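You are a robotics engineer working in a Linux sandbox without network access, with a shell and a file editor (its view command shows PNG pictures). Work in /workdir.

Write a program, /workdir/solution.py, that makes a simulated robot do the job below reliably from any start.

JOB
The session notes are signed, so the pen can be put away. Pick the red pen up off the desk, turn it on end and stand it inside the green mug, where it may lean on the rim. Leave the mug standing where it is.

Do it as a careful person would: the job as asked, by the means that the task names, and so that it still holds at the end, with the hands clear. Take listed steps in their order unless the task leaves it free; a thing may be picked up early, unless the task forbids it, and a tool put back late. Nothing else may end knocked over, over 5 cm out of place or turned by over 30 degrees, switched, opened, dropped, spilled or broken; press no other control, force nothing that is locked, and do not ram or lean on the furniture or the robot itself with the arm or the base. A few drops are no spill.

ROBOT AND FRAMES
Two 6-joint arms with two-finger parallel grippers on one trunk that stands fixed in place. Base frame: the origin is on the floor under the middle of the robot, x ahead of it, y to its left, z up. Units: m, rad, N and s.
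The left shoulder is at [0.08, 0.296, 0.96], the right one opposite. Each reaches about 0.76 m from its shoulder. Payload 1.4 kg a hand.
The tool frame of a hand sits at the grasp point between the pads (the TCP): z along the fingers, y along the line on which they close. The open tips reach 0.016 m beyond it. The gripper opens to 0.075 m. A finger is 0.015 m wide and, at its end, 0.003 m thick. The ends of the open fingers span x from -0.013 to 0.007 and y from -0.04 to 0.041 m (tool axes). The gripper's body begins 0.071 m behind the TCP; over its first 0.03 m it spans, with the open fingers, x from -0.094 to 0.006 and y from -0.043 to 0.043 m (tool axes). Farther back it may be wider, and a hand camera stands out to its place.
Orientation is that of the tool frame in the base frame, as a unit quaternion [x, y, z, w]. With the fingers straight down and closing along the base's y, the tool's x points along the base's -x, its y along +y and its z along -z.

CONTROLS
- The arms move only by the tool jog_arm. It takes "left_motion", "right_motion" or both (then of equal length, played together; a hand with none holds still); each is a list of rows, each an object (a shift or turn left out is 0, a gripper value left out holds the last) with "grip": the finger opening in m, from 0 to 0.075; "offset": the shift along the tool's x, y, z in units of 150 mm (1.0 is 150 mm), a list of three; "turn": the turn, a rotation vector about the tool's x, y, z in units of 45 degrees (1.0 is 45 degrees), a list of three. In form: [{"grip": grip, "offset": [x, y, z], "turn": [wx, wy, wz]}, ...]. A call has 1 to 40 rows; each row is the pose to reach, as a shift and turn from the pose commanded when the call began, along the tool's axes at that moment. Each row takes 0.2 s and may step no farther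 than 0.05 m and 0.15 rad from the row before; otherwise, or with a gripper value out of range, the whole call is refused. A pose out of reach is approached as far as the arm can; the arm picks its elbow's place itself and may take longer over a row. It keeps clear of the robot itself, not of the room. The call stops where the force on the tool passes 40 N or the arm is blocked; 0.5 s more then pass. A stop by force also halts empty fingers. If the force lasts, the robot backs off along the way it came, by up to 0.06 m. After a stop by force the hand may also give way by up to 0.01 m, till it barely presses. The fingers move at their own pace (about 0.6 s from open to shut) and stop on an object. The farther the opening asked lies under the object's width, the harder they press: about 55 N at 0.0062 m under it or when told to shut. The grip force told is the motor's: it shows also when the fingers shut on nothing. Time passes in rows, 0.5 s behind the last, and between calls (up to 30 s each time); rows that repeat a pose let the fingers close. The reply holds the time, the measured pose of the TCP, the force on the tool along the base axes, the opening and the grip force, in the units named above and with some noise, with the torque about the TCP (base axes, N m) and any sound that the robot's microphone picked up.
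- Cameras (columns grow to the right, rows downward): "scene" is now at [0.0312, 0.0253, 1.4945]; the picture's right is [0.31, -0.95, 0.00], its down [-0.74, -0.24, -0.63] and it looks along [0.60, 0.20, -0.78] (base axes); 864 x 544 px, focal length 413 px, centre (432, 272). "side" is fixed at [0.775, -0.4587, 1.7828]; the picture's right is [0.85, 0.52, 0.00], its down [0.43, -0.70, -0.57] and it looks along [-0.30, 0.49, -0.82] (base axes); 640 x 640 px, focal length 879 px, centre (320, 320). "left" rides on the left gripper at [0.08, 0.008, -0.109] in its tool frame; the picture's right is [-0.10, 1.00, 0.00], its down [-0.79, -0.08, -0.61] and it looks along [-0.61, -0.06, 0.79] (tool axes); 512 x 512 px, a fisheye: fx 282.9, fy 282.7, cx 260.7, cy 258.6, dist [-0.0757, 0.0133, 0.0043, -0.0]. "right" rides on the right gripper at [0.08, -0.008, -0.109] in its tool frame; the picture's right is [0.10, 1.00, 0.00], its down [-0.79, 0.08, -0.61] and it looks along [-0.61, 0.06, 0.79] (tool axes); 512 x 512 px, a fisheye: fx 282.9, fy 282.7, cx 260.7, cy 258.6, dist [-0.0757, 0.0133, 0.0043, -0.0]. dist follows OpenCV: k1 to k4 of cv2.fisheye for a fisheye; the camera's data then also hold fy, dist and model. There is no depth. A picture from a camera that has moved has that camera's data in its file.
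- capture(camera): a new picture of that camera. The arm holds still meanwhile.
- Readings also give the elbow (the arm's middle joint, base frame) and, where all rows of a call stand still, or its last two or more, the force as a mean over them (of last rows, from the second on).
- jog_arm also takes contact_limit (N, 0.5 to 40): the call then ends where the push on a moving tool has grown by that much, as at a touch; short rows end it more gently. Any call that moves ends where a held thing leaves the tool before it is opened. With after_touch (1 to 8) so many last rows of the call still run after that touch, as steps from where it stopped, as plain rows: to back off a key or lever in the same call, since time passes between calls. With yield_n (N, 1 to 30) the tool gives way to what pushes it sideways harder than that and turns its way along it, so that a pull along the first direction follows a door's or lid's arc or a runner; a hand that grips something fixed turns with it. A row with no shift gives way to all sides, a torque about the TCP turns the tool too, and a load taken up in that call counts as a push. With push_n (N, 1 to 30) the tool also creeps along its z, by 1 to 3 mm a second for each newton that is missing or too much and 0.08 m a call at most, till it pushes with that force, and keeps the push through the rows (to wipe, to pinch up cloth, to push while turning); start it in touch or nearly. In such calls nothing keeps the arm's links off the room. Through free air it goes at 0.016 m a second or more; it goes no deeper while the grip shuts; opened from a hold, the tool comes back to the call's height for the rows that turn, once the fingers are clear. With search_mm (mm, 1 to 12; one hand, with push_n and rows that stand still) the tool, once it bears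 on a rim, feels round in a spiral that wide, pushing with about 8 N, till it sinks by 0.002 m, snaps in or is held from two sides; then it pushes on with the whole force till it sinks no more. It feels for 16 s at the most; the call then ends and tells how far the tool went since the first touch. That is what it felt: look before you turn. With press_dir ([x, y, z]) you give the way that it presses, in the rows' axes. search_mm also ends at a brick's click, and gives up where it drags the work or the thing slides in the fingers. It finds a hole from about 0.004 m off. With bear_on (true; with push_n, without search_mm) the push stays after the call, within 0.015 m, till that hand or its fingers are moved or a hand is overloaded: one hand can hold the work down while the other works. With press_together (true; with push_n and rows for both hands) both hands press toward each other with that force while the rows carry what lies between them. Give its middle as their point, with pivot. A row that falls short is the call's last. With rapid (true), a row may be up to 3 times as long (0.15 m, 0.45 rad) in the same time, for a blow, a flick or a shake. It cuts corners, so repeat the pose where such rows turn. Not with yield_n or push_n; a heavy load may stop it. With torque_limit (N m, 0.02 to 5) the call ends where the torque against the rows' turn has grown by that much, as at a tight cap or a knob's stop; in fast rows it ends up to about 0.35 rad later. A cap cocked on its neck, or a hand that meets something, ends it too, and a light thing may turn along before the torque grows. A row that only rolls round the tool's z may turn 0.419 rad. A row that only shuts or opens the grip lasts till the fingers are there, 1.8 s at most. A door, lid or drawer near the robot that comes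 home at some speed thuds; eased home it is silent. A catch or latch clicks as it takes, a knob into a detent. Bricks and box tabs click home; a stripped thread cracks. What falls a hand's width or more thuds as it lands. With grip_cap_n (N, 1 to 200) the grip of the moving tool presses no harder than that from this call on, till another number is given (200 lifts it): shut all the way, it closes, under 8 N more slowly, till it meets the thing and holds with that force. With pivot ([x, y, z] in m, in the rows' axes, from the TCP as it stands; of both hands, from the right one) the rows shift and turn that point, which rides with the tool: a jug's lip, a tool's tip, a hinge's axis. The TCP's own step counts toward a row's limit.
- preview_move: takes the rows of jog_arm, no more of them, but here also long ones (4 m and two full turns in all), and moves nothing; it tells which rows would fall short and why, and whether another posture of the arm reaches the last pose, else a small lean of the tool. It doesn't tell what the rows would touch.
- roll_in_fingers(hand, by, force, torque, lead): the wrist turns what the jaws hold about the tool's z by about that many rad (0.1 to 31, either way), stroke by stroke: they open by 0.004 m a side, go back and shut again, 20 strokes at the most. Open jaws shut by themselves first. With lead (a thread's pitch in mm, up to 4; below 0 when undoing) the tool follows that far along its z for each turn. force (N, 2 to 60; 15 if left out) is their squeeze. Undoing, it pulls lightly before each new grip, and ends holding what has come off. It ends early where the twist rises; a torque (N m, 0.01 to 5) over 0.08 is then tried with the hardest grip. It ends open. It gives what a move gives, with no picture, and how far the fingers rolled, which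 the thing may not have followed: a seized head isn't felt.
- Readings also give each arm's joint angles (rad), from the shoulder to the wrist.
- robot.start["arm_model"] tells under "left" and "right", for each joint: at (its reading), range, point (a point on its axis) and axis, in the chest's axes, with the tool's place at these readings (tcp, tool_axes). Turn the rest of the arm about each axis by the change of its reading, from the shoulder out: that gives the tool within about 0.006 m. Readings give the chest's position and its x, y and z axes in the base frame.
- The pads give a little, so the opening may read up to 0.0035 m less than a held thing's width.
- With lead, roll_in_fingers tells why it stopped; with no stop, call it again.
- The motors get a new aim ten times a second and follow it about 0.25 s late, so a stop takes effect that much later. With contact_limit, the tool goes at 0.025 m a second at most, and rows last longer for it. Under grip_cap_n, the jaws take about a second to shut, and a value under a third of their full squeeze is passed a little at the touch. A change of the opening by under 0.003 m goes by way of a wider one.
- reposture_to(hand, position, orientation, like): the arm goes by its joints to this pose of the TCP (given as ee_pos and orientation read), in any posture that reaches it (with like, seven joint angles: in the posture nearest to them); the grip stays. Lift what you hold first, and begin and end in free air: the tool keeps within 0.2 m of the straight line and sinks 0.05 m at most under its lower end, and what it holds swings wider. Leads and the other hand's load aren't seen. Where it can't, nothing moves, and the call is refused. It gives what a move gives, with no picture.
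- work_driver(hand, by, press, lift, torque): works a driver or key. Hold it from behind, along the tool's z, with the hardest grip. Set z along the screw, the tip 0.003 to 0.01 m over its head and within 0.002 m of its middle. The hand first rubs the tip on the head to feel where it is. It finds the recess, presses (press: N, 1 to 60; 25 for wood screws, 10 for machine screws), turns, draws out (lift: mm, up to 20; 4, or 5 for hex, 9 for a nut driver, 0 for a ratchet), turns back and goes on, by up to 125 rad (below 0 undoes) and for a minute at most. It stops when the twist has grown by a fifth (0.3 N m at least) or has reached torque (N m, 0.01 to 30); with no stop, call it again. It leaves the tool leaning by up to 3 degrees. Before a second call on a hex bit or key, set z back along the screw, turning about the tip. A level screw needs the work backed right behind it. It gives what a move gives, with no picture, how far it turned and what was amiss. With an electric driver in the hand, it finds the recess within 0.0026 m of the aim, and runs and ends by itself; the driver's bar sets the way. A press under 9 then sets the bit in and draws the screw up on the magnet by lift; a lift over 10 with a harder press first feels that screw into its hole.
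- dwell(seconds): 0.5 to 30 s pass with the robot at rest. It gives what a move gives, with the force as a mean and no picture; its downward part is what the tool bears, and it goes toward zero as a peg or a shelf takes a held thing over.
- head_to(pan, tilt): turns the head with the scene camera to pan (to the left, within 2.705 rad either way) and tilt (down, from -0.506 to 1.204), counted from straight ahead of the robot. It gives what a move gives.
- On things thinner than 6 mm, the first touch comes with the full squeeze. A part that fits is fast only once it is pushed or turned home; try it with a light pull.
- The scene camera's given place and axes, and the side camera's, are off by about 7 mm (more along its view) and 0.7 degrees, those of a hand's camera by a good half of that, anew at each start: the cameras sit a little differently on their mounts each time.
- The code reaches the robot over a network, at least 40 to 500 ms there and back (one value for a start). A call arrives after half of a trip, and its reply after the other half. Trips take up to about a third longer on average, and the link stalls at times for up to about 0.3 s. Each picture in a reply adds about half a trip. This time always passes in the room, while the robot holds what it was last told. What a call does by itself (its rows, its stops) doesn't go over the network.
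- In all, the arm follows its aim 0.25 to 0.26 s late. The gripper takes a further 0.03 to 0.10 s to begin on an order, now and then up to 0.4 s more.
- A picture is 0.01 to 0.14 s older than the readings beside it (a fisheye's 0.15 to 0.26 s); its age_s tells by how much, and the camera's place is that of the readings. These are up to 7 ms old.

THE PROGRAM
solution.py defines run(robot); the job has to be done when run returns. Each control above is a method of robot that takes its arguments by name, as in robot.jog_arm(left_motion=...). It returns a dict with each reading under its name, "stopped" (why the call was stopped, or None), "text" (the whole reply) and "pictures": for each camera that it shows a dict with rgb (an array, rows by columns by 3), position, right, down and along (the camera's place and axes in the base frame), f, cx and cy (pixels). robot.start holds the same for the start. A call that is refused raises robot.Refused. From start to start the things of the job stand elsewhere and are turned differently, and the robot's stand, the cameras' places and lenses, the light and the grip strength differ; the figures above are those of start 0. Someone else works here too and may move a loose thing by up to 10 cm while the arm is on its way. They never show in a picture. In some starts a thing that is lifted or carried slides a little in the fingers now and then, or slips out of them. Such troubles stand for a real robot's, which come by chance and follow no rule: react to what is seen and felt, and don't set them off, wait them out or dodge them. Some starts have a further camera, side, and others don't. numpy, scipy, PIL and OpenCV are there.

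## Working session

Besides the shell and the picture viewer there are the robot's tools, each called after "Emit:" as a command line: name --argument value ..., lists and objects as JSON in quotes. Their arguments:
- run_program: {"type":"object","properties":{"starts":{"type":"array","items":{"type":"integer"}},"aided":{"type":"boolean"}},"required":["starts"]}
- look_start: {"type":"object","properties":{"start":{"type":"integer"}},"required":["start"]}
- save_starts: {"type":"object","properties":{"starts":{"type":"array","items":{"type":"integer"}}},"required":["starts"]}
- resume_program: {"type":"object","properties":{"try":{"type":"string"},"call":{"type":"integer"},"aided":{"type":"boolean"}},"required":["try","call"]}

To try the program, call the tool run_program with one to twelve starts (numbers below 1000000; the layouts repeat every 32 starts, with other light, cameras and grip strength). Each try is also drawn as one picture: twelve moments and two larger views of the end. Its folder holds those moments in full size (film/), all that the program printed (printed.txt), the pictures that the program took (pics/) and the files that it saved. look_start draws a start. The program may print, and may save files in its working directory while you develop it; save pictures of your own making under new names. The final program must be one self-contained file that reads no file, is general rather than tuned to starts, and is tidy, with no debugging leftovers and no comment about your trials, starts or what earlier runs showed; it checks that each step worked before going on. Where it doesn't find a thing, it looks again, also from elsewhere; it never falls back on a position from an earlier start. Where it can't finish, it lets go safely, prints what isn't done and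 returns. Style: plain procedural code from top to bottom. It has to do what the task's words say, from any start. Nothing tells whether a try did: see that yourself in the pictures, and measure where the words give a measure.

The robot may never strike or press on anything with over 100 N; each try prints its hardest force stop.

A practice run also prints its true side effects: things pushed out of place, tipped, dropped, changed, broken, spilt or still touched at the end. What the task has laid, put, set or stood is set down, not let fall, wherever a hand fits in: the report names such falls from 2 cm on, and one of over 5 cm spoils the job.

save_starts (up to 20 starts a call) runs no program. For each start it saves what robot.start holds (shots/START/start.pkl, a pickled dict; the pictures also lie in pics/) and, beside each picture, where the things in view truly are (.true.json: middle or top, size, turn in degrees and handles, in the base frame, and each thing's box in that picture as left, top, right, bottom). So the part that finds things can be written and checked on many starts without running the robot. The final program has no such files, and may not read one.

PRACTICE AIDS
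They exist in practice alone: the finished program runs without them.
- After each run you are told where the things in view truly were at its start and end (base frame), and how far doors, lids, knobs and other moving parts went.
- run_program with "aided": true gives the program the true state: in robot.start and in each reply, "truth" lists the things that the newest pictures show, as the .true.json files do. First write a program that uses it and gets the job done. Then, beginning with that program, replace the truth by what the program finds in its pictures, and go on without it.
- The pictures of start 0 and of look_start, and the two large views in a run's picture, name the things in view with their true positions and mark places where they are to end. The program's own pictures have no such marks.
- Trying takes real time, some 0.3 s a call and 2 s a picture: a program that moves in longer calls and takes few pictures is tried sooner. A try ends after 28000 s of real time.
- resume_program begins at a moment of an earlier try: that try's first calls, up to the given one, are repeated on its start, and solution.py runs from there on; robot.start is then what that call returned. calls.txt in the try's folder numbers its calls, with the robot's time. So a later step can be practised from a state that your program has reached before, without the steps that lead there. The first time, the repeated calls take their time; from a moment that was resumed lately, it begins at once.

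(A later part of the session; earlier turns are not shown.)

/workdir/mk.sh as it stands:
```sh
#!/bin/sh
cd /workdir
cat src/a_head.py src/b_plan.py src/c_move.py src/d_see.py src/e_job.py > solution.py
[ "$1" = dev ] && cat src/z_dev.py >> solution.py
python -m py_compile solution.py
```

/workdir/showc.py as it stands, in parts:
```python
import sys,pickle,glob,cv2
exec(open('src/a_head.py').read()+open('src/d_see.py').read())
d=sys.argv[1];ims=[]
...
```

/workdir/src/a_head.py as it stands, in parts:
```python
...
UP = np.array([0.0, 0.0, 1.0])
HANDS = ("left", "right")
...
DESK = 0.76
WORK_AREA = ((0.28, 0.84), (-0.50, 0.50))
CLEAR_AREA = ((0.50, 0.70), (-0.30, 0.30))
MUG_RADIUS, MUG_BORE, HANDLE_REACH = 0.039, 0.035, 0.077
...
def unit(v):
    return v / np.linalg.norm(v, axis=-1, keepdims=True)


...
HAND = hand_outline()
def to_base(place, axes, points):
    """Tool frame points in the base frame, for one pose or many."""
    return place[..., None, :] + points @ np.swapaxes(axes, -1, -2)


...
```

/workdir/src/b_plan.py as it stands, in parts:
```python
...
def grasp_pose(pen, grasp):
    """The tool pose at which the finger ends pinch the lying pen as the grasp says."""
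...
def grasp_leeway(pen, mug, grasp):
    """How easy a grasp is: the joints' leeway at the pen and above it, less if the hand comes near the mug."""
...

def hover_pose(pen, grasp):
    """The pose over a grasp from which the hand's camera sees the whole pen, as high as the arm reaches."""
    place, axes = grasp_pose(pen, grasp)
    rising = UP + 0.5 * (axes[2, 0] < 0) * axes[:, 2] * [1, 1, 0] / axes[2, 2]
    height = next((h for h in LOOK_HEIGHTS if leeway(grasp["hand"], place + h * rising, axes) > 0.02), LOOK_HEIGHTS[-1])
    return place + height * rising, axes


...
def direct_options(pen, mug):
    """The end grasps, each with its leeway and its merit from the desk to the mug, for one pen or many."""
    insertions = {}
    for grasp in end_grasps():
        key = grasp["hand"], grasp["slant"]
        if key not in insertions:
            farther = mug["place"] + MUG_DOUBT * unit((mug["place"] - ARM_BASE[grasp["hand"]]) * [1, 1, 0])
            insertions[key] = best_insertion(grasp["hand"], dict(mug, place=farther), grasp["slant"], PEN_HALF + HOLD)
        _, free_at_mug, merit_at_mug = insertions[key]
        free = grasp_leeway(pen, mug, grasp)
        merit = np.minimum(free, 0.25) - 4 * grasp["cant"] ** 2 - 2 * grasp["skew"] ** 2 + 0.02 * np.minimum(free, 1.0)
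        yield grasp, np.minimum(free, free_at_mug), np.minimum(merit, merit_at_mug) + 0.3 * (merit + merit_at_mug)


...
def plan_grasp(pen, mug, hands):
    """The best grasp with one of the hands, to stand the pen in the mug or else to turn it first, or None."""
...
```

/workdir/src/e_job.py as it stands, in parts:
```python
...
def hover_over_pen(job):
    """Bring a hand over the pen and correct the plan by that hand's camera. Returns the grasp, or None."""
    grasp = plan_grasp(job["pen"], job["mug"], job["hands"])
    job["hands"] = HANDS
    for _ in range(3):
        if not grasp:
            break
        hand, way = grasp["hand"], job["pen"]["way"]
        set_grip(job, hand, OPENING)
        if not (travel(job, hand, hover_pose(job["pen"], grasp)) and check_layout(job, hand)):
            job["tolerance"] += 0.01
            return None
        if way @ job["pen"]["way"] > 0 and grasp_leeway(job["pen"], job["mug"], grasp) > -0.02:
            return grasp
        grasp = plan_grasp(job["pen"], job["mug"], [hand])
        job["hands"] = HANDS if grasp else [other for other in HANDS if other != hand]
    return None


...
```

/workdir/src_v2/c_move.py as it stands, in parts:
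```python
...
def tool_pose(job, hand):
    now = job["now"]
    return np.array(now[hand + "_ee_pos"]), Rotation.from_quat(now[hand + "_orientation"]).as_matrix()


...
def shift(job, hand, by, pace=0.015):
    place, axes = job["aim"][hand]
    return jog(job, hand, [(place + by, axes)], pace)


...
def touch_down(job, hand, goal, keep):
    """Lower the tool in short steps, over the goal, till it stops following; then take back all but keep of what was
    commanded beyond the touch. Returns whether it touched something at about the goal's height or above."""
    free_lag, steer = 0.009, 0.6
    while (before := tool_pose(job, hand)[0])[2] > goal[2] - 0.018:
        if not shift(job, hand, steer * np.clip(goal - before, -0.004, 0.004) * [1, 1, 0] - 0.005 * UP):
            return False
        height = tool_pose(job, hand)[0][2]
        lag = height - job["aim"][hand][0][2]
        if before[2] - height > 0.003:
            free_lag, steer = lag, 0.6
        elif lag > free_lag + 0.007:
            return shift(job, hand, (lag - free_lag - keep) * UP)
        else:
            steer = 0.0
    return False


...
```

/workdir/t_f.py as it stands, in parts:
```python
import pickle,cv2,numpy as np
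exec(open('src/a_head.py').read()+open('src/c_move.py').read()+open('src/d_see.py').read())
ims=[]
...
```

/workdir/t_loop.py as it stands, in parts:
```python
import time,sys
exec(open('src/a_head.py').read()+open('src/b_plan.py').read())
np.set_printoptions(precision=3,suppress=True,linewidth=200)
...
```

```bash
cd /workdir && cat > t_fz.py <<'E'
import re,glob,numpy as np
np.set_printoptions(precision=1,suppress=True,linewidth=200)
rows={}
for d in sorted(glob.glob('runs/009*')+glob.glob('runs/01[012]*')):
    for l in open(d+'/log.txt'):
        m=re.search(r'- (travel|touch_down|rise) True (\w+) at \[(.*?)\] aim \[(.*?)\] F \[(.*?)\] w (\S+)',l)
        if m:
            p=[float(x) for x in m[3].split()];a=[float(x) for x in m[4].split()];F=[float(x) for x in m[5].split(',')]
            rows.setdefault(m[1],[]).append([a[2],F[2],p[2],float(m[6])])
for k,v in rows.items():
    v=np.array(v);print(k,len(v));print(' lag',np.percentile(v[:,0],[0,2,10,25,50,75,90,98,100]));print(' Fz ',np.percentile(v[:,1],[0,2,10,25,50,75,90,98,100]))
E
python t_fz.py; grep -h "touch_down" runs/011*/log.txt runs/010*/log.txt | sed 's/.*F \[//' | awk '{print $3,$5,$NF}' | tr '\n' ';' | head -c 3000
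```

```text
travel 258
 lag [-19.  -17.   -6.   -5.   -3.    2.8   7.   11.   14. ]
 Fz  [-3.3 -2.5 -1.6 -1.  -0.2  0.6  1.3  1.8  2.4]
touch_down 236
 lag [-29.  -15.  -12.  -12.  -11.   -8.   -7.   -4.7   1. ]
 Fz  [-1.6 -0.7  0.4  1.4  2.7  3.5  4.   5.4  6.4]
rise 196
 lag [-18.   -8.4   6.    8.   11.   13.   14.   17.1  21. ]
 Fz  [-3.7 -3.2 -2.8 -2.4 -1.9 -1.3 -0.7  0.5  1.4]
3.0] 0.0339 5.4;4.0] 0.0179 -0.2;2.5] 0.009 4.8;3.4] 0.0339 3.4;4.4] 0.0176 -0.7;0.1] 0.0115 3.8;2.8] 0.0341 10.2;3.9] 0.0182 -0.2;2.1] 0.0078 9.1;2.3] 0.0338 4.1;2.7] 0.0185 0.1;0.1] 0.0091 -3.5;2.7] 0.034 3.7;3.0] 0.0179 -0.6;0.0] 0.0082 1.0;3.6] 0.0341 6.5;4.6] 0.0182 -0.3;1.9] 0.0089 -1.5;2.8] 0.034 -5.4;3.8] 0.0184 -1.9;0.1] 0.0086 -8.6;3.0] 0.0343 3.7;3.2] 0.0186 0.0;-0.1] 0.0081 -4.2;0.4] 0.0337 5.2;3.2] 0.0187 -0.3;2.9] 0.0088 4.2;3.7] 0.0337 5.7;3.9] 0.0185 0.1;0.9] 0.0108 -3.9;3.4] 0.034 4.2;3.1] 0.034 4.1;3.2] 0.034 4.1;2.6] 0.034 4.2;2.8] 0.018 0.1;2.0] 0.0088 6.6;2.7] 0.0338 6.3;2.6] 0.018 -0.2;0.5] 0.0092 -0.2;1.9] 0.0339 3.5;2.3] 0.0177 -0.1;2.6] 0.0085 4.4;2.6] 0.0334 5.6;4.0] 0.0183 -0.4;1.0] 0.0083 -1.8;3.7] 0.0341 -1.4;2.8] 0.0341 -1.4;2.5] 0.0179 0.0;1.9] 0.0088 -1.7;1.5] 0.0337 4.0;3.5] 0.0177 0.0;1.1] 0.009 -3.6;4.0] 0.0346 -0.1;3.2] 0.0185 0.2;1.4] 0.0107 -1.2;1.8] 0.0339 3.6;3.5] 0.0187 -0.4;0.6] 0.0082 -6.6;3.5] 0.034 0.3;5.2] 0.018 -0.2;1.8] 0.0088 1.1;3.7] 0.0338 5.5;5.0] 0.0184 -0.2;1.0] 0.0084 -2.7;2.4] 0.0341 9.4;3.8] 0.0179 -0.1;0.4] 0.0112 0.1;4.7] 0.0339 2.8;3.4] 0.0178 0.0;3.7] 0.0088 4.8;3.0] 0.0339 1.7;3.0] 0.0185 -0.1;4.7] 0.0341 1.4;4.6] 0.0183 0.0;3.0] 0.0341 3.3;3.7] 0.018 -0.3;0.8] 0.009 -1.9;3.7] 0.0342 0.6;3.6] 0.0186 0.0;2.3] 0.0087 0.6;2.7] 0.0338 -0.1;5.4] 0.018 -0.3;0.7] 0.0079 -5.0;3.5] 0.034 5.5;3.9] 0.0181 -0.4;-0.6] 0.0116 0.1;3.6] 0.034 7.0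;3.8] 0.0184 -0.3;0.5] 0.0112 -1.3;2.4] 0.034 3.7;2.4] 0.018 -0.2;1.2] 0.0088 -1.6;3.5] 0.0344 1.5;3.0] 0.0177 -0.3;1.3] 0.009 -1.5;
```

```bash
cd /workdir && cut -c1-210 runs/012_start25/log.txt | grep -v -E "fit_misread|follow_pen True|find_mug|fit_mug"
```

```text
 > survey
   LOOK 1 scene  TRUE pen [0.496, 0.026, 0.765] yaw 4.0 tilt 0 z [0.76, 0.77] mug [ 0.439 -0.1  ]
   - find_pen {place=[0.497 0.03  0.765] way=[ 0.998  0.063 -0.   ] sure=0.6341 ends=R} 
 < survey on the desk 
 > hover_over_pen
   - plan_grasp {hand=left end=1 slant=65 cant=6 skew=0 hold=-0.04 move=[0.    0.035 0.   ] new_way=[ 0.896 -0.444  0.   ]} 
   - set_grip None left at [0.279 0.452 0.983] aim [ 1. -2. -3.] F [-2.2, -1.8, -1.6] w 0.0341
   - travel True left at [0.504 0.038 0.885] aim [-2.  2. -8.] F [-1.9, 1.2, 1.3] w 0.0341
   LOOK 2 left  TRUE pen [0.496, 0.026, 0.765] yaw 4.0 tilt 0 z [0.76, 0.77] mug [ 0.439 -0.1  ]
   - find_pen {place=[0.507 0.008 0.765] way=[ 0.994  0.108 -0.   ] sure=2.492 ends=R} 
   - add_sighting {place=[0.5   0.011 0.774] way=[0.994 0.113 0.   ] sure=0.6341 ends=R} 
   - check_layout True 
 < hover_over_pen {hand=left end=1 slant=65 cant=6 skew=0 hold=-0.04 move=[0.    0.035 0.   ] new_way=[ 0.896 -0.444  0.   ]} 
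 > pick_up
   - travel True left at [0.535 0.015 0.845] aim [-4.  1. -8.] F [0.1, 0.9, 1.0] w 0.0341
   LOOK 3 left  TRUE pen [0.496, 0.026, 0.765] yaw 4.0 tilt 0 z [0.76, 0.77] mug [ 0.439 -0.1  ]
   - find_pen {place=[0.496 0.009 0.765] way=[ 0.994  0.113 -0.   ] sure=3.186 ends=R} 
   - add_sighting {place=[0.493 0.007 0.774] way=[0.993 0.119 0.   ] sure=3.126 ends=R} 
   LOOK 4 left  TRUE pen [0.496, 0.026, 0.765] yaw 4.0 tilt 0 z [0.76, 0.77] mug [ 0.439 -0.1  ]
   - find_pen {place=[0.494 0.01  0.765] way=[ 0.993  0.12  -0.   ] sure=3.303 ends=R} 
   - add_sighting {place=[0.494 0.011 0.776] way=[0.993 0.118 0.   ] sure=3.126 ends=R} 
   - touch_down True left at [0.529 0.015 0.784] aim [ -2.   4. -14.] F [0.7, -1.0, 3.7] w 0.0341 off [ 0. -0.] above nominal -1.1
   LOOK 5 left  TRUE pen [0.496, 0.026, 0.765] yaw 4.0 tilt 0 z [0.76, 0.77] mug [ 0.439 -0.1  ]
   - find_pen {place=[0.496 0.014 0.765] way=[ 0.992  0.122 -0.   ] sure=4.227 ends=R} 
   - add_sighting {place=[0.497 0.014 0.775] way=[0.993 0.119 0.   ] sure=3.126 ends=R} 
   - set_grip None left at [0.53  0.017 0.784] aim [ -3.   2. -13.] F [1.3, -2.3, 5.5] w 0.0182
   - touch_down True left at [0.53  0.017 0.784] aim [ -3.   2. -12.] F [-3.4, 2.0, 2.6] w 0.0182 off [-0.  0.] above nominal 0.2
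   - set_grip None left at [0.529 0.018 0.784] aim [ -3.   2. -12.] F [-4.7, 3.1, 3.9] w 0.0083
   - rise True left at [0.532 0.017 0.828] aim [ 2. -4. 11.] F [-2.8, 1.4, -1.1] w 0.0083
 < pick_up True 
 > lay_down
   - travel True left at [0.531 0.033 0.827] aim [-2.  1. -2.] F [2.8, -1.9, 0.5] w 0.0083
   - touch_down True left at [0.528 0.034 0.784] aim [-2.  1. -9.] F [3.7, -1.9, 3.8] w 0.0083 off [-1.  0.] above nominal -1.1
   - set_grip None left at [0.524 0.027 0.785] aim [  3.   8. -10.] F [0.1, -0.9, 3.3] w 0.0341
 < lay_down None 
 > survey
   - rise True left at [0.526 0.03  0.878] aim [-1. -2.  7.] F [11.8, -5.8, -0.2] w 0.0343
   LOOK 6 scene  TRUE pen [0.499, 0.057, 0.764] yaw -30.0 tilt 36 z [0.757, 0.772] mug [ 0.439 -0.1  ]
   - find_pen {place=[0.5   0.059 0.765] way=[ 0.855 -0.518 -0.   ] sure=0.8942 ends=R} 
 < survey on the desk 
 > hover_over_pen
   - plan_grasp {hand=right end=1 slant=-58 cant=-6 skew=0 hold=0.043} 
   - set_grip None right at [ 0.28  -0.45   0.981] aim [ 0. -0. -1.] F [0.4, 0.1, 0.2] w 0.0338
   - travel True right at [0.457 0.081 0.891] aim [ 1.  2. -2.] F [-2.3, -6.6, -0.6] w 0.0338
   LOOK 7 right  TRUE pen [0.499, 0.057, 0.764] yaw -30.0 tilt 36 z [0.757, 0.772] mug [ 0.439 -0.1  ]
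   - find_pen {place=[0.505 0.056 0.765] way=[ 0.868 -0.497 -0.   ] sure=2.226 ends=R} 
   - add_sighting {place=[0.509 0.055 0.762] way=[ 0.868 -0.497  0.   ] sure=0.8942 ends=R} 
   - check_layout True 
 < hover_over_pen {hand=right end=1 slant=-58 cant=-6 skew=0 hold=0.043} 
 > pick_up
   - travel True right at [0.466 0.077 0.83 ] aim [ 0. -3. -5.] F [-2.5, -2.9, 1.2] w 0.0338
   LOOK 8 right  TRUE pen [0.458, 0.122, 0.764] yaw -30.0 tilt 57 z [0.756, 0.772] mug [ 0.439 -0.1  ]
   - find_pen {place=[0.477 0.103 0.765] way=[ 0.853 -0.522 -0.   ] sure=3.019 ends=R} 
   - follow_pen False 
 < pick_up False 
 - set_grip None right at [0.466 0.077 0.83 ] aim [ 0. -3. -5.] F [-2.8, -2.4, 0.8] w 0.0338
 > survey
   - rise True right at [0.467 0.078 0.877] aim [ 1. -0. 10.] F [3.0, 6.0, 0.5] w 0.0338
   LOOK 9 scene  TRUE pen [0.454, 0.129, 0.764] yaw -31.0 tilt 54 z [0.756, 0.772] mug [ 0.439 -0.1  ]
   - find_pen {place=[0.458 0.129 0.765] way=[ 0.838 -0.546 -0.   ] sure=0.8765 ends=R} 
 < survey on the desk 
 > hover_over_pen
   - plan_grasp {hand=left end=1 slant=77 cant=0 skew=0 hold=0 move=[0. 0. 0.] new_way=[ 0.207 -0.978  0.   ]} 
   - set_grip None left at [0.28  0.454 0.981] aim [-0. -4. -1.] F [-1.1, -0.8, -1.6] w 0.0343
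   - travel True left at [0.443 0.142 0.892] aim [ 2. -4. -1.] F [-9.3, 3.9, -1.6] w 0.0343
   LOOK 10 left  TRUE pen [0.454, 0.129, 0.764] yaw -31.0 tilt 54 z [0.756, 0.772] mug [ 0.439 -0.1  ]
   - find_pen {place=[0.46  0.113 0.765] way=[ 0.886 -0.465 -0.   ] sure=2.964 ends=R} 
   - add_sighting {place=[0.457 0.117 0.77 ] way=[ 0.886 -0.463  0.   ] sure=0.8765 ends=R} 
   - check_layout True 
 < hover_over_pen {hand=left end=1 slant=77 cant=0 skew=0 hold=0 move=[0. 0. 0.] new_way=[ 0.207 -0.978  0.   ]} 
 > pick_up
   - travel True left at [0.456 0.121 0.845] aim [-1. -3. -3.] F [-1.8, 1.2, 1.5] w 0.0343
   LOOK 11 left  TRUE pen [0.454, 0.129, 0.764] yaw -31.0 tilt 54 z [0.756, 0.772] mug [ 0.439 -0.1  ]
   - find_pen {place=[0.454 0.117 0.765] way=[ 0.888 -0.46  -0.   ] sure=2.459 ends=R} 
   - add_sighting {place=[0.451 0.117 0.77 ] way=[ 0.889 -0.458  0.   ] sure=3.84 ends=R} 
   LOOK 12 left  TRUE pen [0.454, 0.129, 0.764] yaw -31.0 tilt 54 z [0.756, 0.772] mug [ 0.439 -0.1  ]
   - find_pen {place=[0.452 0.118 0.765] way=[ 0.886 -0.463 -0.   ] sure=2.606 ends=R} 
   - add_sighting {place=[0.451 0.119 0.772] way=[ 0.886 -0.463  0.   ] sure=3.84 ends=R} 
   - touch_down True left at [0.449 0.12  0.779] aim [-2.  1. -7.] F [-1.6, -0.6, 3.7] w 0.0343 off [-0. -0.] above nominal -3.7
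   LOOK 13 left  TRUE pen [0.454, 0.129, 0.764] yaw -31.0 tilt 54 z [0.756, 0.772] mug [ 0.439 -0.1  ]
   - find_pen {place=[0.453 0.12  0.765] way=[ 0.888 -0.46  -0.   ] sure=2.59 ends=R} 
   - add_sighting {place=[0.454 0.119 0.77 ] way=[ 0.888 -0.46   0.   ] sure=3.84 ends=R} 
   - set_grip None left at [0.448 0.118 0.779] aim [-1.  2. -7.] F [-3.8, 1.3, 3.4] w 0.0182
   - touch_down True left at [0.448 0.118 0.779] aim [ -1.   3. -11.] F [-1.9, 0.8, 5.1] w 0.0182 off [-1. -0.] above nominal 0.0
   - set_grip None left at [0.447 0.117 0.779] aim [ -0.   4. -11.] F [-5.7, 2.7, 4.2] w 0.0088
   - rise True left at [0.449 0.118 0.819] aim [ 4. -1.  9.] F [-0.3, 0.3, -1.9] w 0.0088
 < pick_up True 
 > lay_down
   - travel True left at [0.454 0.122 0.824] aim [-0. -1. -3.] F [-1.6, -0.1, -0.2] w 0.0088
   - touch_down True left at [0.454 0.122 0.779] aim [-4.  0. -7.] F [2.1, -1.7, 3.2] w 0.0088 off [ 1. -0.] above nominal -2.0
   - set_grip None left at [0.444 0.121 0.78 ] aim [ 6.  1. -8.] F [-0.2, -0.6, 4.4] w 0.0335
 < lay_down None 
 > survey
   - rise True left at [0.444 0.123 0.875] aim [ 3. -2.  8.] F [0.7, 0.4, -1.9] w 0.0338
   LOOK 14 scene  TRUE pen [0.455, 0.125, 0.764] yaw -81.0 tilt 54 z [0.756, 0.772] mug [ 0.439 -0.1  ]
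   - find_pen {place=[0.458 0.126 0.765] way=[ 0.13  -0.992 -0.   ] sure=1.006 ends=R} 
 < survey on the desk 
 > hover_over_pen
   - plan_grasp {hand=left end=1 slant=-58 cant=0 skew=0 hold=0.043} 
   - set_grip None left at [0.279 0.448 0.981] aim [ 1.  2. -1.] F [-2.3, -1.5, -1.9] w 0.0338
   - travel True left at [0.45  0.176 0.889] aim [ 2. -1.  1.] F [-2.7, 0.2, 1.2] w 0.0338
   LOOK 15 left  TRUE pen [0.455, 0.125, 0.764] yaw -81.0 tilt 54 z [0.756, 0.772] mug [ 0.439 -0.1  ]
   - find_pen {place=[0.465 0.13  0.765] way=[ 0.206 -0.979 -0.   ] sure=4.43 ends=R} 
   - add_sighting {place=[0.464 0.131 0.772] way=[ 0.205 -0.979  0.   ] sure=1.006 ends=R} 
   - check_layout True 
 < hover_over_pen {hand=left end=1 slant=-58 cant=0 skew=0 hold=0.043} 
 > pick_up
   - travel True left at [0.454 0.178 0.84 ] aim [-2.  2. -5.] F [0.9, -0.2, 0.4] w 0.0338
   LOOK 16 left  TRUE pen [0.455, 0.125, 0.764] yaw -81.0 tilt 54 z [0.756, 0.772] mug [ 0.439 -0.1  ]
   - find_pen {place=[0.463 0.133 0.765] way=[ 0.206 -0.978 -0.   ] sure=4.997 ends=R} 
   - add_sighting {place=[0.463 0.135 0.772] way=[ 0.205 -0.979  0.   ] sure=5.436 ends=R} 
   LOOK 17 left  TRUE pen [0.455, 0.125, 0.764] yaw -81.0 tilt 54 z [0.756, 0.772] mug [ 0.439 -0.1  ]
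   - find_pen {place=[0.463 0.135 0.765] way=[ 0.205 -0.979 -0.   ] sure=4.893 ends=R} 
   - add_sighting {place=[0.463 0.134 0.773] way=[ 0.205 -0.979  0.   ] sure=5.436 ends=R} 
   - touch_down True left at [0.452 0.182 0.779] aim [-2. -1. -7.] F [-1.4, 1.1, 4.5] w 0.0338 off [-1. -0.] above nominal -3.1
   LOOK 18 left  TRUE pen [0.455, 0.125, 0.764] yaw -81.0 tilt 54 z [0.756, 0.772] mug [ 0.439 -0.1  ]
   - find_pen {place=[0.462 0.131 0.765] way=[ 0.198 -0.98  -0.   ] sure=5.798 ends=R} 
   - add_sighting {place=[0.462 0.13  0.771] way=[ 0.199 -0.98   0.   ] sure=5.436 ends=R} 
   - set_grip None left at [0.454 0.182 0.779] aim [-4. -1. -7.] F [2.4, 2.2, 3.3] w 0.0179
   - touch_down True left at [0.454 0.182 0.778] aim [ -4.  -1. -12.] F [-2.7, 1.9, 5.7] w 0.0179 off [ 0. -0.] above nominal -0.5
   - set_grip None left at [0.455 0.181 0.779] aim [ -4.  -0. -12.] F [-2.6, 2.0, 6.0] w 0.0112
   - rise True left at [0.454 0.183 0.815] aim [ 4. -1.  7.] F [0.5, -0.6, -2.8] w 0.0109
 < pick_up True 
 > stand_in_mug
   LOOK 19 left  TRUE pen [0.462, 0.124, 0.798] yaw -80.0 tilt 58 z [0.789, 0.807] mug [ 0.439 -0.1  ]
   - barrel_in_hand (-0.015 0.072) 
   - free_length 0.122 
   > face_mug
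     - travel True left at [ 0.426 -0.003  1.009] aim [-1. -1.  5.] F [4.3, -1.7, 1.1] w 0.0109
     LOOK 20 left  TRUE pen [0.433, -0.011, 0.942] yaw 107.0 tilt 89 z [0.871, 1.013] mug [ 0.439 -0.1  ]
     - barrel_in_hand (-0.016 0.07) 
     - free_length 0.12 
   < face_mug (R 0.12) 
   > enter_mug
     LOOK 21 left  TRUE pen [0.438, -0.106, 0.955] yaw 65.0 tilt 89 z [0.883, 1.026] mug [ 0.439 -0.1  ]
     LOOK 22 left  TRUE pen [0.437, -0.104, 0.908] yaw 76.0 tilt 89 z [0.837, 0.979] mug [ 0.439 -0.1  ]
     LOOK 23 left  TRUE pen [0.436, -0.103, 0.886] yaw 65.0 tilt 88 z [0.814, 0.957] mug [ 0.439 -0.1  ]
     - pen_enters_mug True 
   < enter_mug True 
   - touch_down True left at [ 0.425 -0.098  0.907] aim [-1.  1. -8.] F [-0.7, -0.1, 0.7] w 0.0109 off [ 1. -2.] above nominal -3.0
   - set_grip None left at [ 0.424 -0.097  0.906] aim [-1.  0. -7.] F [-0.6, 1.8, 1.1] w 0.0341
   - rise True left at [ 0.424 -0.097  0.978] aim [ 1. -0.  8.] F [2.6, -1.1, -1.1] w 0.0341
 < stand_in_mug True 
 > survey
   LOOK 24 scene  TRUE pen [0.433, -0.125, 0.834] yaw 79.0 tilt 77 z [0.764, 0.904] mug [ 0.439 -0.1  ]
   - find_pen {place=[ 0.47  -0.126  0.765] way=[-0.729  0.684  0.   ] sure=0.6842 ends=R} 
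   - pen_shows_in_mouth True 
 < survey in the mug 
The pen stands in the mug.
```

View /workdir/runs/012_start25/film.png

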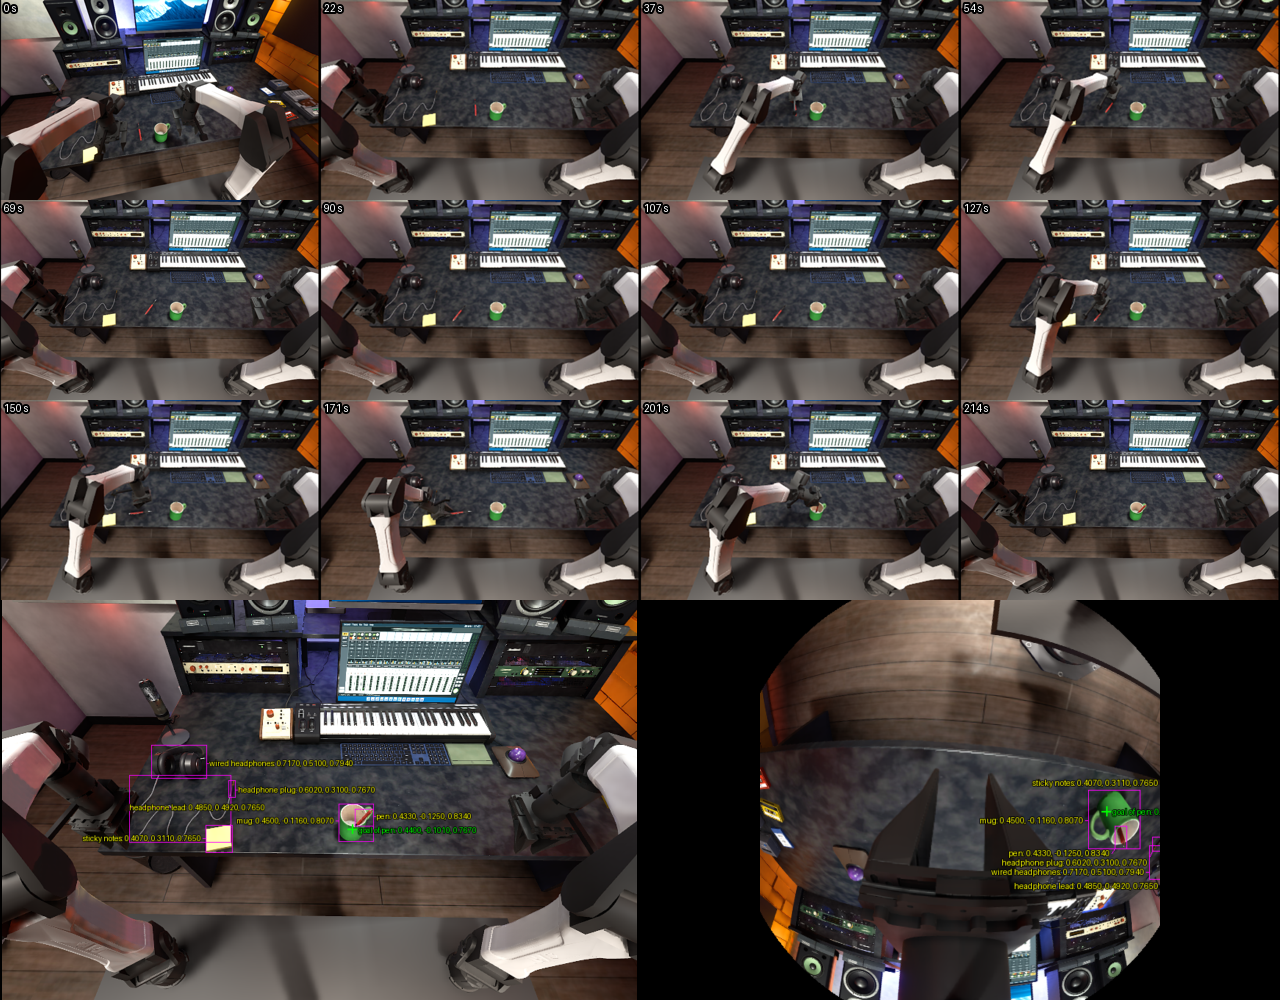

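```bash
cd /workdir && cp -r src src_v3 && python - <<'E'
import re
def sub(f,a,b):
    s=open(f).read();assert s.count(a)==1,(f,a,s.count(a));open(f,'w').write(s.replace(a,b))
sub('src/c_move.py','''    """Lower the tool in short steps, over the goal, till it stops following; then take back all but keep of what was
    commanded beyond the touch. Returns whether it touched something at about the goal's height or above."""
    free_lag, steer = 0.009, 0.6
''','''    """Lower the tool in short steps, over the goal, till it stops following and bears on something; then take back
    all but keep of what was commanded beyond the touch. Returns whether it touched at about the goal or above."""
    free_lag, steer = max(0.009, tool_pose(job, hand)[0][2] - job["aim"][hand][0][2]), 0.6
''')
sub('src/c_move.py','''        height = tool_pose(job, hand)[0][2]
        lag = height - job["aim"][hand][0][2]
        if before[2] - height > 0.003:
            free_lag, steer = lag, 0.6
        elif lag > free_lag + 0.007:
            return shift(job, hand, (lag - free_lag - keep) * UP)
        else:
            steer = 0.0
''','''        height, push = tool_pose(job, hand)[0][2], job["now"][hand + "_contact_force"][2]
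        lag, followed = height - job["aim"][hand][0][2], before[2] - height > 0.003
        steer = 0.6 * followed
        if followed or push < 1.0:
            free_lag = lag
        elif lag > free_lag + 0.007 and push > 3.0:
            return shift(job, hand, (lag - free_lag - keep) * UP)
''')
sub('src/e_job.py','''        hand, way = grasp["hand"], job["pen"]["way"]
''','''        hand, way, free = grasp["hand"], job["pen"]["way"], grasp_leeway(job["pen"], job["mug"], grasp)
''')
sub('src/e_job.py','''grasp_leeway(job["pen"], job["mug"], grasp) > -0.02:''','''grasp_leeway(job["pen"], job["mug"], grasp) > min(free, 0.1) - 0.04:''')
sub('src/a_head.py','CLEAR_AREA = ((0.50, 0.70), (-0.30, 0.30))','CLEAR_AREA = ((0.50, 0.70), (-0.30, 0.25))')
sub('src/b_plan.py','''        merit = np.minimum(free, 0.25) - 4 * grasp["cant"] ** 2 - 2 * grasp["skew"] ** 2 + 0.02 * np.minimum(free, 1.0)
''','''        merit = np.minimum(free, 0.25) - 4 * grasp["cant"] ** 2 - 2 * grasp["skew"] ** 2 + 0.02 * np.minimum(free, 1.0)
        merit -= 0.1 * low_over_clutter(pen, grasp)
''')
sub('src/b_plan.py','''def hover_pose(pen, grasp):''','''def low_over_clutter(pen, grasp):
    """Whether the gripper's body comes down close to the desk beside the clear area, where flat things may lie."""
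    body = to_base(*grasp_pose(pen, grasp), HAND[HAND[:, 2] < -0.04])
    y_low, y_high = CLEAR_AREA[1]
    return ((body[..., 2] < DESK + 0.032) & ((body[..., 1] < y_low) | (body[..., 1] > y_high))).any(-1)


def hover_pose(pen, grasp):''')
E
cat > t_p1.py <<'E'
exec(open('src/a_head.py').read()+open('src/b_plan.py').read())
pen=dict(place=np.array([0.458,0.126,0.765]),way=unit(np.array([0.13,-0.992,0])));mug=dict(place=np.array([0.44,-0.1,0.76]),handles=[-1.0])
print(plan_grasp(pen,mug,HANDS))
g=dict(hand='right',end=1,slant=np.radians(65),cant=0,skew=0,hold=0);mug=dict(place=np.array([0.675,-0.185,0.76]),handles=[3.1])
for p in ([0.511,0.036,0.765],[0.521,0.067,0.773]): print(grasp_leeway(dict(place=np.array(p),way=unit(np.array([0.79,0.61,0]))),mug,g))
print(plan_grasp(dict(place=np.array(p),way=unit(np.array([0.79,0.61,0]))),mug,['right']))
E
python t_p1.py
```

```text
{'hand': 'left', 'end': 1, 'slant': np.float64(-1.117010721276371), 'cant': np.float64(0.0), 'skew': np.float64(0.0), 'hold': 0.043}
0.2275403811935283
-0.005451572745980108
{'hand': 'right', 'end': 1, 'slant': np.float64(1.1344640137963142), 'cant': np.float64(0.10471975511965978), 'skew': np.float64(0.0), 'hold': 0.04, 'move': array([-0.02474874, -0.02474874,  0.        ]), 'new_way': array([-0.13352944,  0.99104485,  0.        ])}
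```

```bash
cd /workdir && ./mk.sh dev
```

```text
(no output)
```

Emit:
run_program --starts '[26,25,32,33,34,35,36,37,38,39]' --aided true

```text
start 26: the program ran to its end; ended at 150 s after 107 calls; force stops 0; side effects: none; picture: runs/014_start26/film.png
truly, at the start (base frame, m): pen middle [0.514, 0.034, 0.765], turned 37.0 degrees; sticky notes middle [0.45, 0.31, 0.765], turned -78.0 degrees; mug middle [0.662, -0.186, 0.807], turned 175.0 degrees; headphone plug middle [0.652, 0.31, 0.767], turned -90.0 degrees
truly, at the end (base frame, m): pen middle [0.701, -0.2, 0.835], turned 133.0 degrees; sticky notes middle [0.45, 0.31, 0.765], turned -78.0 degrees; headphone lead middle [0.535, 0.492, 0.765]; headphone plug middle [0.652, 0.31, 0.767], turned -90.0 degrees
truly, parts that move: control key slides from 0 (shut) to 1 (open) mm: -0 at the start, -0 to -0 on the way, -0 at the end; fn key slides from 0 (shut) to 1 (open) mm: -0 at the start, -0 to -0 on the way, -0 at the end; alt key slides from 0 (shut) to 1 (open) mm: -0 at the start, -0 to -0 on the way, -0 at the end; shift key slides from 0 (shut) to 1 (open) mm: -0 at the start, -0 to -0 on the way, -0 at the end; letter z key slides from 0 (shut) to 1 (open) mm: -0 at the start, -0 to -0 on the way, -0 at the end; letter x key slides from 0 (shut) to 1 (open) mm: -0 at the start, -0 to -0 on the way, -0 at the end; caps key slides from 0 (shut) to 1 (open) mm: -0 at the start, -0 to -0 on the way, -0 at the end; letter c key slides from 0 (shut) to 1 (open) mm: -0 at the start, -0 to -0 on the way, -0 at the end
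The pen stands in the mug. rounds 2

start 25: the program ran to its end; ended at 183 s after 136 calls; force stops 0; side effects: none; picture: runs/014_start25/film.png
truly, at the start (base frame, m): pen middle [0.496, 0.026, 0.765], turned 4.0 degrees; mug top [0.44, -0.101, 0.767], turned -56.0 degrees; mug middle [0.45, -0.116, 0.807], turned -56.0 degrees; sticky notes middle [0.4, 0.31, 0.765], turned -78.0 degrees; headphone plug middle [0.602, 0.31, 0.767], turned -90.0 degrees; headphone lead middle [0.485, 0.492, 0.765]; space bar middle [0.734, -0.224, 0.767], slid to -0.0 (shut 0.0, open 0.001)
truly, at the end (base frame, m): pen middle [0.431, -0.098, 0.825], turned 4.0 degrees; mug top [0.44, -0.101, 0.767], turned -56.0 degrees; sticky notes middle [0.4, 0.31, 0.765], turned -78.0 degrees; headphone lead middle [0.485, 0.492, 0.765]; headphone plug middle [0.602, 0.31, 0.767], turned -90.0 degrees; mug middle [0.45, -0.116, 0.807], turned -56.0 degrees; wired headphones middle [0.717, 0.51, 0.794], turned -90.0 degrees
truly, parts that move: space bar slides from 0 (shut) to 1 (open) mm: -0 at the start, -0 to -0 on the way, -0 at the end; control key slides from 0 (shut) to 1 (open) mm: -0 at the start, -0 to -0 on the way, -0 at the end; fn key slides from 0 (shut) to 1 (open) mm: -0 at the start, -0 to -0 on the way, -0 at the end; shift key slides from 0 (shut) to 1 (open) mm: -0 at the start, -0 to -0 on the way, -0 at the end; alt key slides from 0 (shut) to 1 (open) mm: -0 at the start, -0 to -0 on the way, -0 at the end; caps key slides from 0 (shut) to 1 (open) mm: -0 at the start, -0 to -0 on the way, -0 at the end; tab key slides from 0 (shut) to 1 (open) mm: -0 at the start, -0 to -0 on the way, -0 at the end; escape key slides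 from 0 (shut) to 1 (open) mm: -0 at the start, -0 to -0 on the way, -0 at the end
The pen stands in the mug. rounds 3

start 32: the program ran to its end; ended at 85 s after 59 calls; force stops 0; side effects: none; picture: runs/014_start32/film.png
truly, at the start (base frame, m): pen middle [0.56, 0.171, 0.765], turned 109.0 degrees; mug top [0.66, 0.094, 0.767], turned -92.0 degrees; sticky notes middle [0.45, 0.41, 0.765], turned -78.0 degrees; mug middle [0.66, 0.076, 0.807], turned -92.0 degrees; headphone plug middle [0.652, 0.41, 0.767], turned -90.0 degrees
truly, at the end (base frame, m): pen middle [0.641, 0.1, 0.833], turned 162.0 degrees; mug top [0.66, 0.094, 0.767], turned -92.0 degrees; sticky notes middle [0.45, 0.41, 0.765], turned -78.0 degrees; headphone lead middle [0.535, 0.592, 0.765]; headphone plug middle [0.652, 0.41, 0.767], turned -90.0 degrees
truly, parts that move: control key slides from 0 (shut) to 1 (open) mm: -0 at the start, -0 to -0 on the way, -0 at the end; shift key slides from 0 (shut) to 1 (open) mm: -0 at the start, -0 to -0 on the way, -0 at the end; caps key slides from 0 (shut) to 1 (open) mm: -0 at the start, -0 to -0 on the way, -0 at the end; tab key slides from 0 (shut) to 1 (open) mm: -0 at the start, -0 to -0 on the way, -0 at the end; remote talk gain knob turns from 0 (shut) to 270 (open) degrees: 135 at the start, 135 to 135 on the way, 135 at the end; pitch bend wheel turns from 0 (shut) to 35 (open) degrees: -0 at the start, -0 to -0 on the way, -0 at the end; modulation wheel turns from -35 (shut) to 35 (open) degrees: -35 at the start, -35 to -35 on the way, -35 at the end; escape key slides from 0 (shut) to 1 (open) mm: -0 at the start, -0 to -0 on the way, -0 at the end
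The pen stands in the mug. rounds 1

start 33: the program ran to its end; ended at 90 s after 69 calls; force stops 0; side effects: none; picture: runs/014_start33/film.png
truly, at the start (base frame, m): pen middle [0.494, -0.125, 0.765], turned -93.0 degrees; mug top [0.61, -0.258, 0.767], turned -105.0 degrees; mug middle [0.605, -0.275, 0.807], turned -105.0 degrees; sticky notes middle [0.5, 0.31, 0.765], turned -78.0 degrees
truly, at the end (base frame, m): pen middle [0.588, -0.258, 0.833], turned 170.0 degrees; sticky notes middle [0.5, 0.31, 0.765], turned -78.0 degrees; headphone lead middle [0.585, 0.492, 0.765]; mug middle [0.605, -0.275, 0.807], turned -105.0 degrees
truly, parts that move: alt key slides from 0 (shut) to 1 (open) mm: -0 at the start, -0 to -0 on the way, -0 at the end; space bar slides from 0 (shut) to 1 (open) mm: -0 at the start, -0 to -0 on the way, -0 at the end; fn key slides from 0 (shut) to 1 (open) mm: -0 at the start, -0 to -0 on the way, -0 at the end; control key slides from 0 (shut) to 1 (open) mm: -0 at the start, -0 to -0 on the way, -0 at the end; letter b key slides from 0 (shut) to 1 (open) mm: -0 at the start, -0 to -0 on the way, -0 at the end; second alt key slides from 0 (shut) to 1 (open) mm: -0 at the start, -0 to -0 on the way, -0 at the end; letter n key slides from 0 (shut) to 1 (open) mm: -0 at the start, -0 to -0 on the way, -0 at the end; letter m key slides from 0 (shut) to 1 (open) mm: -0 at the start, -0 to -0 on the way, -0 at the end
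The pen stands in the mug. rounds 2

start 34: the program ran to its end; ended at 81 s after 61 calls; force stops 0; side effects: none; picture: runs/014_start34/film.png
truly, at the start (base frame, m): pen middle [0.488, 0.025, 0.765], turned -100.0 degrees; mug top [0.616, -0.12, 0.767], turned 5.0 degrees; sticky notes middle [0.4, 0.31, 0.765], turned -78.0 degrees; headphone lead middle [0.485, 0.492, 0.765]; mug middle [0.634, -0.119, 0.807], turned 5.0 degrees; headphone plug middle [0.602, 0.31, 0.767], turned -90.0 degrees; wired headphones middle [0.717, 0.51, 0.794], turned -90.0 degrees
truly, at the end (base frame, m): pen middle [0.609, -0.116, 0.825], turned -21.0 degrees; mug top [0.616, -0.12, 0.767], turned 5.0 degrees; sticky notes middle [0.4, 0.31, 0.765], turned -78.0 degrees; headphone lead middle [0.485, 0.492, 0.765]; headphone plug middle [0.602, 0.31, 0.767], turned -90.0 degrees; wired headphones middle [0.717, 0.51, 0.794], turned -90.0 degrees
truly, parts that move: control key slides from 0 (shut) to 1 (open) mm: -0 at the start, -0 to -0 on the way, -0 at the end; fn key slides from 0 (shut) to 1 (open) mm: -0 at the start, -0 to -0 on the way, -0 at the end; shift key slides from 0 (shut) to 1 (open) mm: -0 at the start, -0 to -0 on the way, -0 at the end; caps key slides from 0 (shut) to 1 (open) mm: -0 at the start, -0 to -0 on the way, -0 at the end; tab key slides from 0 (shut) to 1 (open) mm: -0 at the start, -0 to -0 on the way, -0 at the end; letter a key slides from 0 (shut) to 1 (open) mm: -0 at the start, -0 to -0 on the way, -0 at the end; letter x key slides from 0 (shut) to 1 (open) mm: -0 at the start, -0 to -0 on the way, -0 at the end; letter s key slides from 0 (shut) to 1 (open) mm: -0 at the start, -0 to -0 on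 the way, -0 at the end
The pen stands in the mug. rounds 1

start 35: the program ran to its end; ended at 81 s after 55 calls; force stops 0; side effects: none; picture: runs/014_start35/film.png
truly, at the start (base frame, m): pen middle [0.492, 0.099, 0.765], turned -86.0 degrees; mug top [0.617, -0.022, 0.767], turned 25.0 degrees; sticky notes middle [0.4, 0.41, 0.765], turned -78.0 degrees; mug middle [0.633, -0.015, 0.807], turned 25.0 degrees; headphone plug middle [0.602, 0.41, 0.767], turned -90.0 degrees
truly, at the end (base frame, m): pen middle [0.595, -0.015, 0.835], turned -11.0 degrees; mug top [0.617, -0.022, 0.767], turned 25.0 degrees; sticky notes middle [0.4, 0.41, 0.765], turned -78.0 degrees; headphone lead middle [0.485, 0.592, 0.765]; headphone plug middle [0.602, 0.41, 0.767], turned -90.0 degrees
truly, parts that move: shift key slides from 0 (shut) to 1 (open) mm: -0 at the start, -0 to -0 on the way, -0 at the end; caps key slides from 0 (shut) to 1 (open) mm: -0 at the start, -0 to -0 on the way, -0 at the end; letter z key slides from 0 (shut) to 1 (open) mm: -0 at the start, -0 to -0 on the way, -0 at the end; letter a key slides from 0 (shut) to 1 (open) mm: -0 at the start, -0 to -0 on the way, -0 at the end; letter x key slides from 0 (shut) to 1 (open) mm: -0 at the start, -0 to -0 on the way, -0 at the end; tab key slides from 0 (shut) to 1 (open) mm: -0 at the start, -0 to -0 on the way, -0 at the end; letter s key slides from 0 (shut) to 1 (open) mm: -0 at the start, -0 to -0 on the way, -0 at the end; letter q key slides from 0 (shut) to 1 (open) mm: -0 at the start, -0 to -0 on the way, -0 at the end
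The pen stands in the mug. rounds 1

start 36: the program ran to its end; ended at 97 s after 66 calls; force stops 0; side effects: none; picture: runs/014_start36/film.png
truly, at the start (base frame, m): pen middle [0.399, -0.041, 0.765], turned -51.0 degrees; sticky notes middle [0.4, 0.31, 0.765], turned -78.0 degrees; mug middle [0.595, -0.199, 0.807], turned 4.0 degrees
truly, at the end (base frame, m): pen middle [0.571, -0.209, 0.825], turned 15.0 degrees; sticky notes middle [0.4, 0.31, 0.765], turned -78.0 degrees; headphone lead middle [0.485, 0.492, 0.765]; headphone plug middle [0.602, 0.31, 0.767], turned -90.0 degrees; mug middle [0.595, -0.199, 0.807], turned 4.0 degrees; wired headphones middle [0.717, 0.51, 0.794], turned -90.0 degrees
truly, parts that move: control key slides from 0 (shut) to 1 (open) mm: -0 at the start, -0 to -0 on the way, -0 at the end; fn key slides from 0 (shut) to 1 (open) mm: -0 at the start, -0 to -0 on the way, -0 at the end; alt key slides from 0 (shut) to 1 (open) mm: -0 at the start, -0 to -0 on the way, -0 at the end; shift key slides from 0 (shut) to 1 (open) mm: -0 at the start, -0 to -0 on the way, -0 at the end; letter z key slides from 0 (shut) to 1 (open) mm: -0 at the start, -0 to -0 on the way, -0 at the end; letter x key slides from 0 (shut) to 1 (open) mm: -0 at the start, -0 to -0 on the way, -0 at the end; caps key slides from 0 (shut) to 1 (open) mm: -0 at the start, -0 to -0 on the way, -0 at the end; letter c key slides from 0 (shut) to 1 (open) mm: -0 at the start, -0 to -0 on the way, -0 at the end
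The pen stands in the mug. rounds 2

start 37: the program ran to its end; ended at 132 s after 100 calls; force stops 0; side effects: none; picture: runs/014_start37/film.png
truly, at the start (base frame, m): pen middle [0.5, 0.176, 0.765], turned 3.0 degrees; mug top [0.619, -0.168, 0.767], turned 72.0 degrees; sticky notes middle [0.4, 0.36, 0.765], turned -78.0 degrees; headphone lead middle [0.485, 0.542, 0.765]; mug middle [0.624, -0.151, 0.807], turned 72.0 degrees; headphone plug middle [0.602, 0.36, 0.767], turned -90.0 degrees
truly, at the end (base frame, m): pen middle [0.617, -0.16, 0.826], turned -46.0 degrees; mug top [0.619, -0.168, 0.767], turned 72.0 degrees; sticky notes middle [0.4, 0.36, 0.765], turned -78.0 degrees; headphone lead middle [0.485, 0.542, 0.765]; headphone plug middle [0.602, 0.36, 0.767], turned -90.0 degrees
truly, parts that move: control key slides from 0 (shut) to 1 (open) mm: -0 at the start, -0 to -0 on the way, -0 at the end; fn key slides from 0 (shut) to 1 (open) mm: -0 at the start, -0 to -0 on the way, -0 at the end; shift key slides from 0 (shut) to 1 (open) mm: -0 at the start, -0 to -0 on the way, -0 at the end; caps key slides from 0 (shut) to 1 (open) mm: -0 at the start, -0 to -0 on the way, -0 at the end; alt key slides from 0 (shut) to 1 (open) mm: -0 at the start, -0 to -0 on the way, -0 at the end; letter z key slides from 0 (shut) to 1 (open) mm: -0 at the start, -0 to -0 on the way, -0 at the end; tab key slides from 0 (shut) to 1 (open) mm: -0 at the start, -0 to -0 on the way, -0 at the end; letter a key slides from 0 (shut) to 1 (open) mm: -0 at the start, -0 to -0 on the way, -0 at the end
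The pen stands in the mug. rounds 2

start 38: the program ran to its end; ended at 80 s after 63 calls; force stops 0; side effects: none; picture: runs/014_start38/film.png
truly, at the start (base frame, m): pen middle [0.574, 0.105, 0.765], turned -66.0 degrees; mug top [0.483, -0.093, 0.767], turned -169.0 degrees; mug middle [0.465, -0.096, 0.807], turned -169.0 degrees; sticky notes middle [0.45, 0.36, 0.765], turned -78.0 degrees; headphone plug middle [0.652, 0.36, 0.767], turned -90.0 degrees
truly, at the end (base frame, m): pen middle [0.489, -0.099, 0.825], turned 149.0 degrees; mug top [0.483, -0.093, 0.767], turned -169.0 degrees; sticky notes middle [0.45, 0.36, 0.765], turned -78.0 degrees; headphone lead middle [0.535, 0.542, 0.765]; headphone plug middle [0.652, 0.36, 0.767], turned -90.0 degrees; mug middle [0.465, -0.096, 0.807], turned -169.0 degrees
truly, parts that move: control key slides from 0 (shut) to 1 (open) mm: -0 at the start, -0 to -0 on the way, -0 at the end; shift key slides from 0 (shut) to 1 (open) mm: -0 at the start, -0 to -0 on the way, -0 at the end; fn key slides from 0 (shut) to 1 (open) mm: -0 at the start, -0 to -0 on the way, -0 at the end; caps key slides from 0 (shut) to 1 (open) mm: -0 at the start, -0 to -0 on the way, -0 at the end; alt key slides from 0 (shut) to 1 (open) mm: -0 at the start, -0 to -0 on the way, -0 at the end; letter z key slides from 0 (shut) to 1 (open) mm: -0 at the start, -0 to -0 on the way, -0 at the end; tab key slides from 0 (shut) to 1 (open) mm: -0 at the start, -0 to -0 on the way, -0 at the end; letter a key slides from 0 (shut) to 1 (open) mm: -0 at the start, -0 to -0 on the way, -0 at the end
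The pen stands in the mug. rounds 1

start 39: the program ran to its end; ended at 156 s after 98 calls; force stops 0; side effects: none; picture: runs/014_start39/film.png
truly, at the start (base frame, m): pen middle [0.539, 0.172, 0.765], turned 21.0 degrees; mug top [0.643, -0.112, 0.767], turned 125.0 degrees; sticky notes middle [0.5, 0.36, 0.765], turned -78.0 degrees; headphone lead middle [0.585, 0.542, 0.765]; mug middle [0.633, -0.097, 0.807], turned 125.0 degrees
truly, at the end (base frame, m): pen middle [0.636, -0.107, 0.825], turned -38.0 degrees; mug top [0.643, -0.112, 0.767], turned 125.0 degrees; sticky notes middle [0.5, 0.36, 0.765], turned -78.0 degrees; headphone lead middle [0.585, 0.542, 0.765]
truly, parts that move: control key slides from 0 (shut) to 1 (open) mm: -0 at the start, -0 to -0 on the way, -0 at the end; fn key slides from 0 (shut) to 1 (open) mm: -0 at the start, -0 to -0 on the way, -0 at the end; shift key slides from 0 (shut) to 1 (open) mm: -0 at the start, -0 to -0 on the way, -0 at the end; caps key slides from 0 (shut) to 1 (open) mm: -0 at the start, -0 to -0 on the way, -0 at the end; alt key slides from 0 (shut) to 1 (open) mm: -0 at the start, -0 to -0 on the way, -0 at the end; letter z key slides from 0 (shut) to 1 (open) mm: -0 at the start, -0 to -0 on the way, -0 at the end; tab key slides from 0 (shut) to 1 (open) mm: -0 at the start, -0 to -0 on the way, -0 at the end; letter a key slides from 0 (shut) to 1 (open) mm: -0 at the start, -0 to -0 on the way, -0 at the end
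The pen stands in the mug. rounds 2
```

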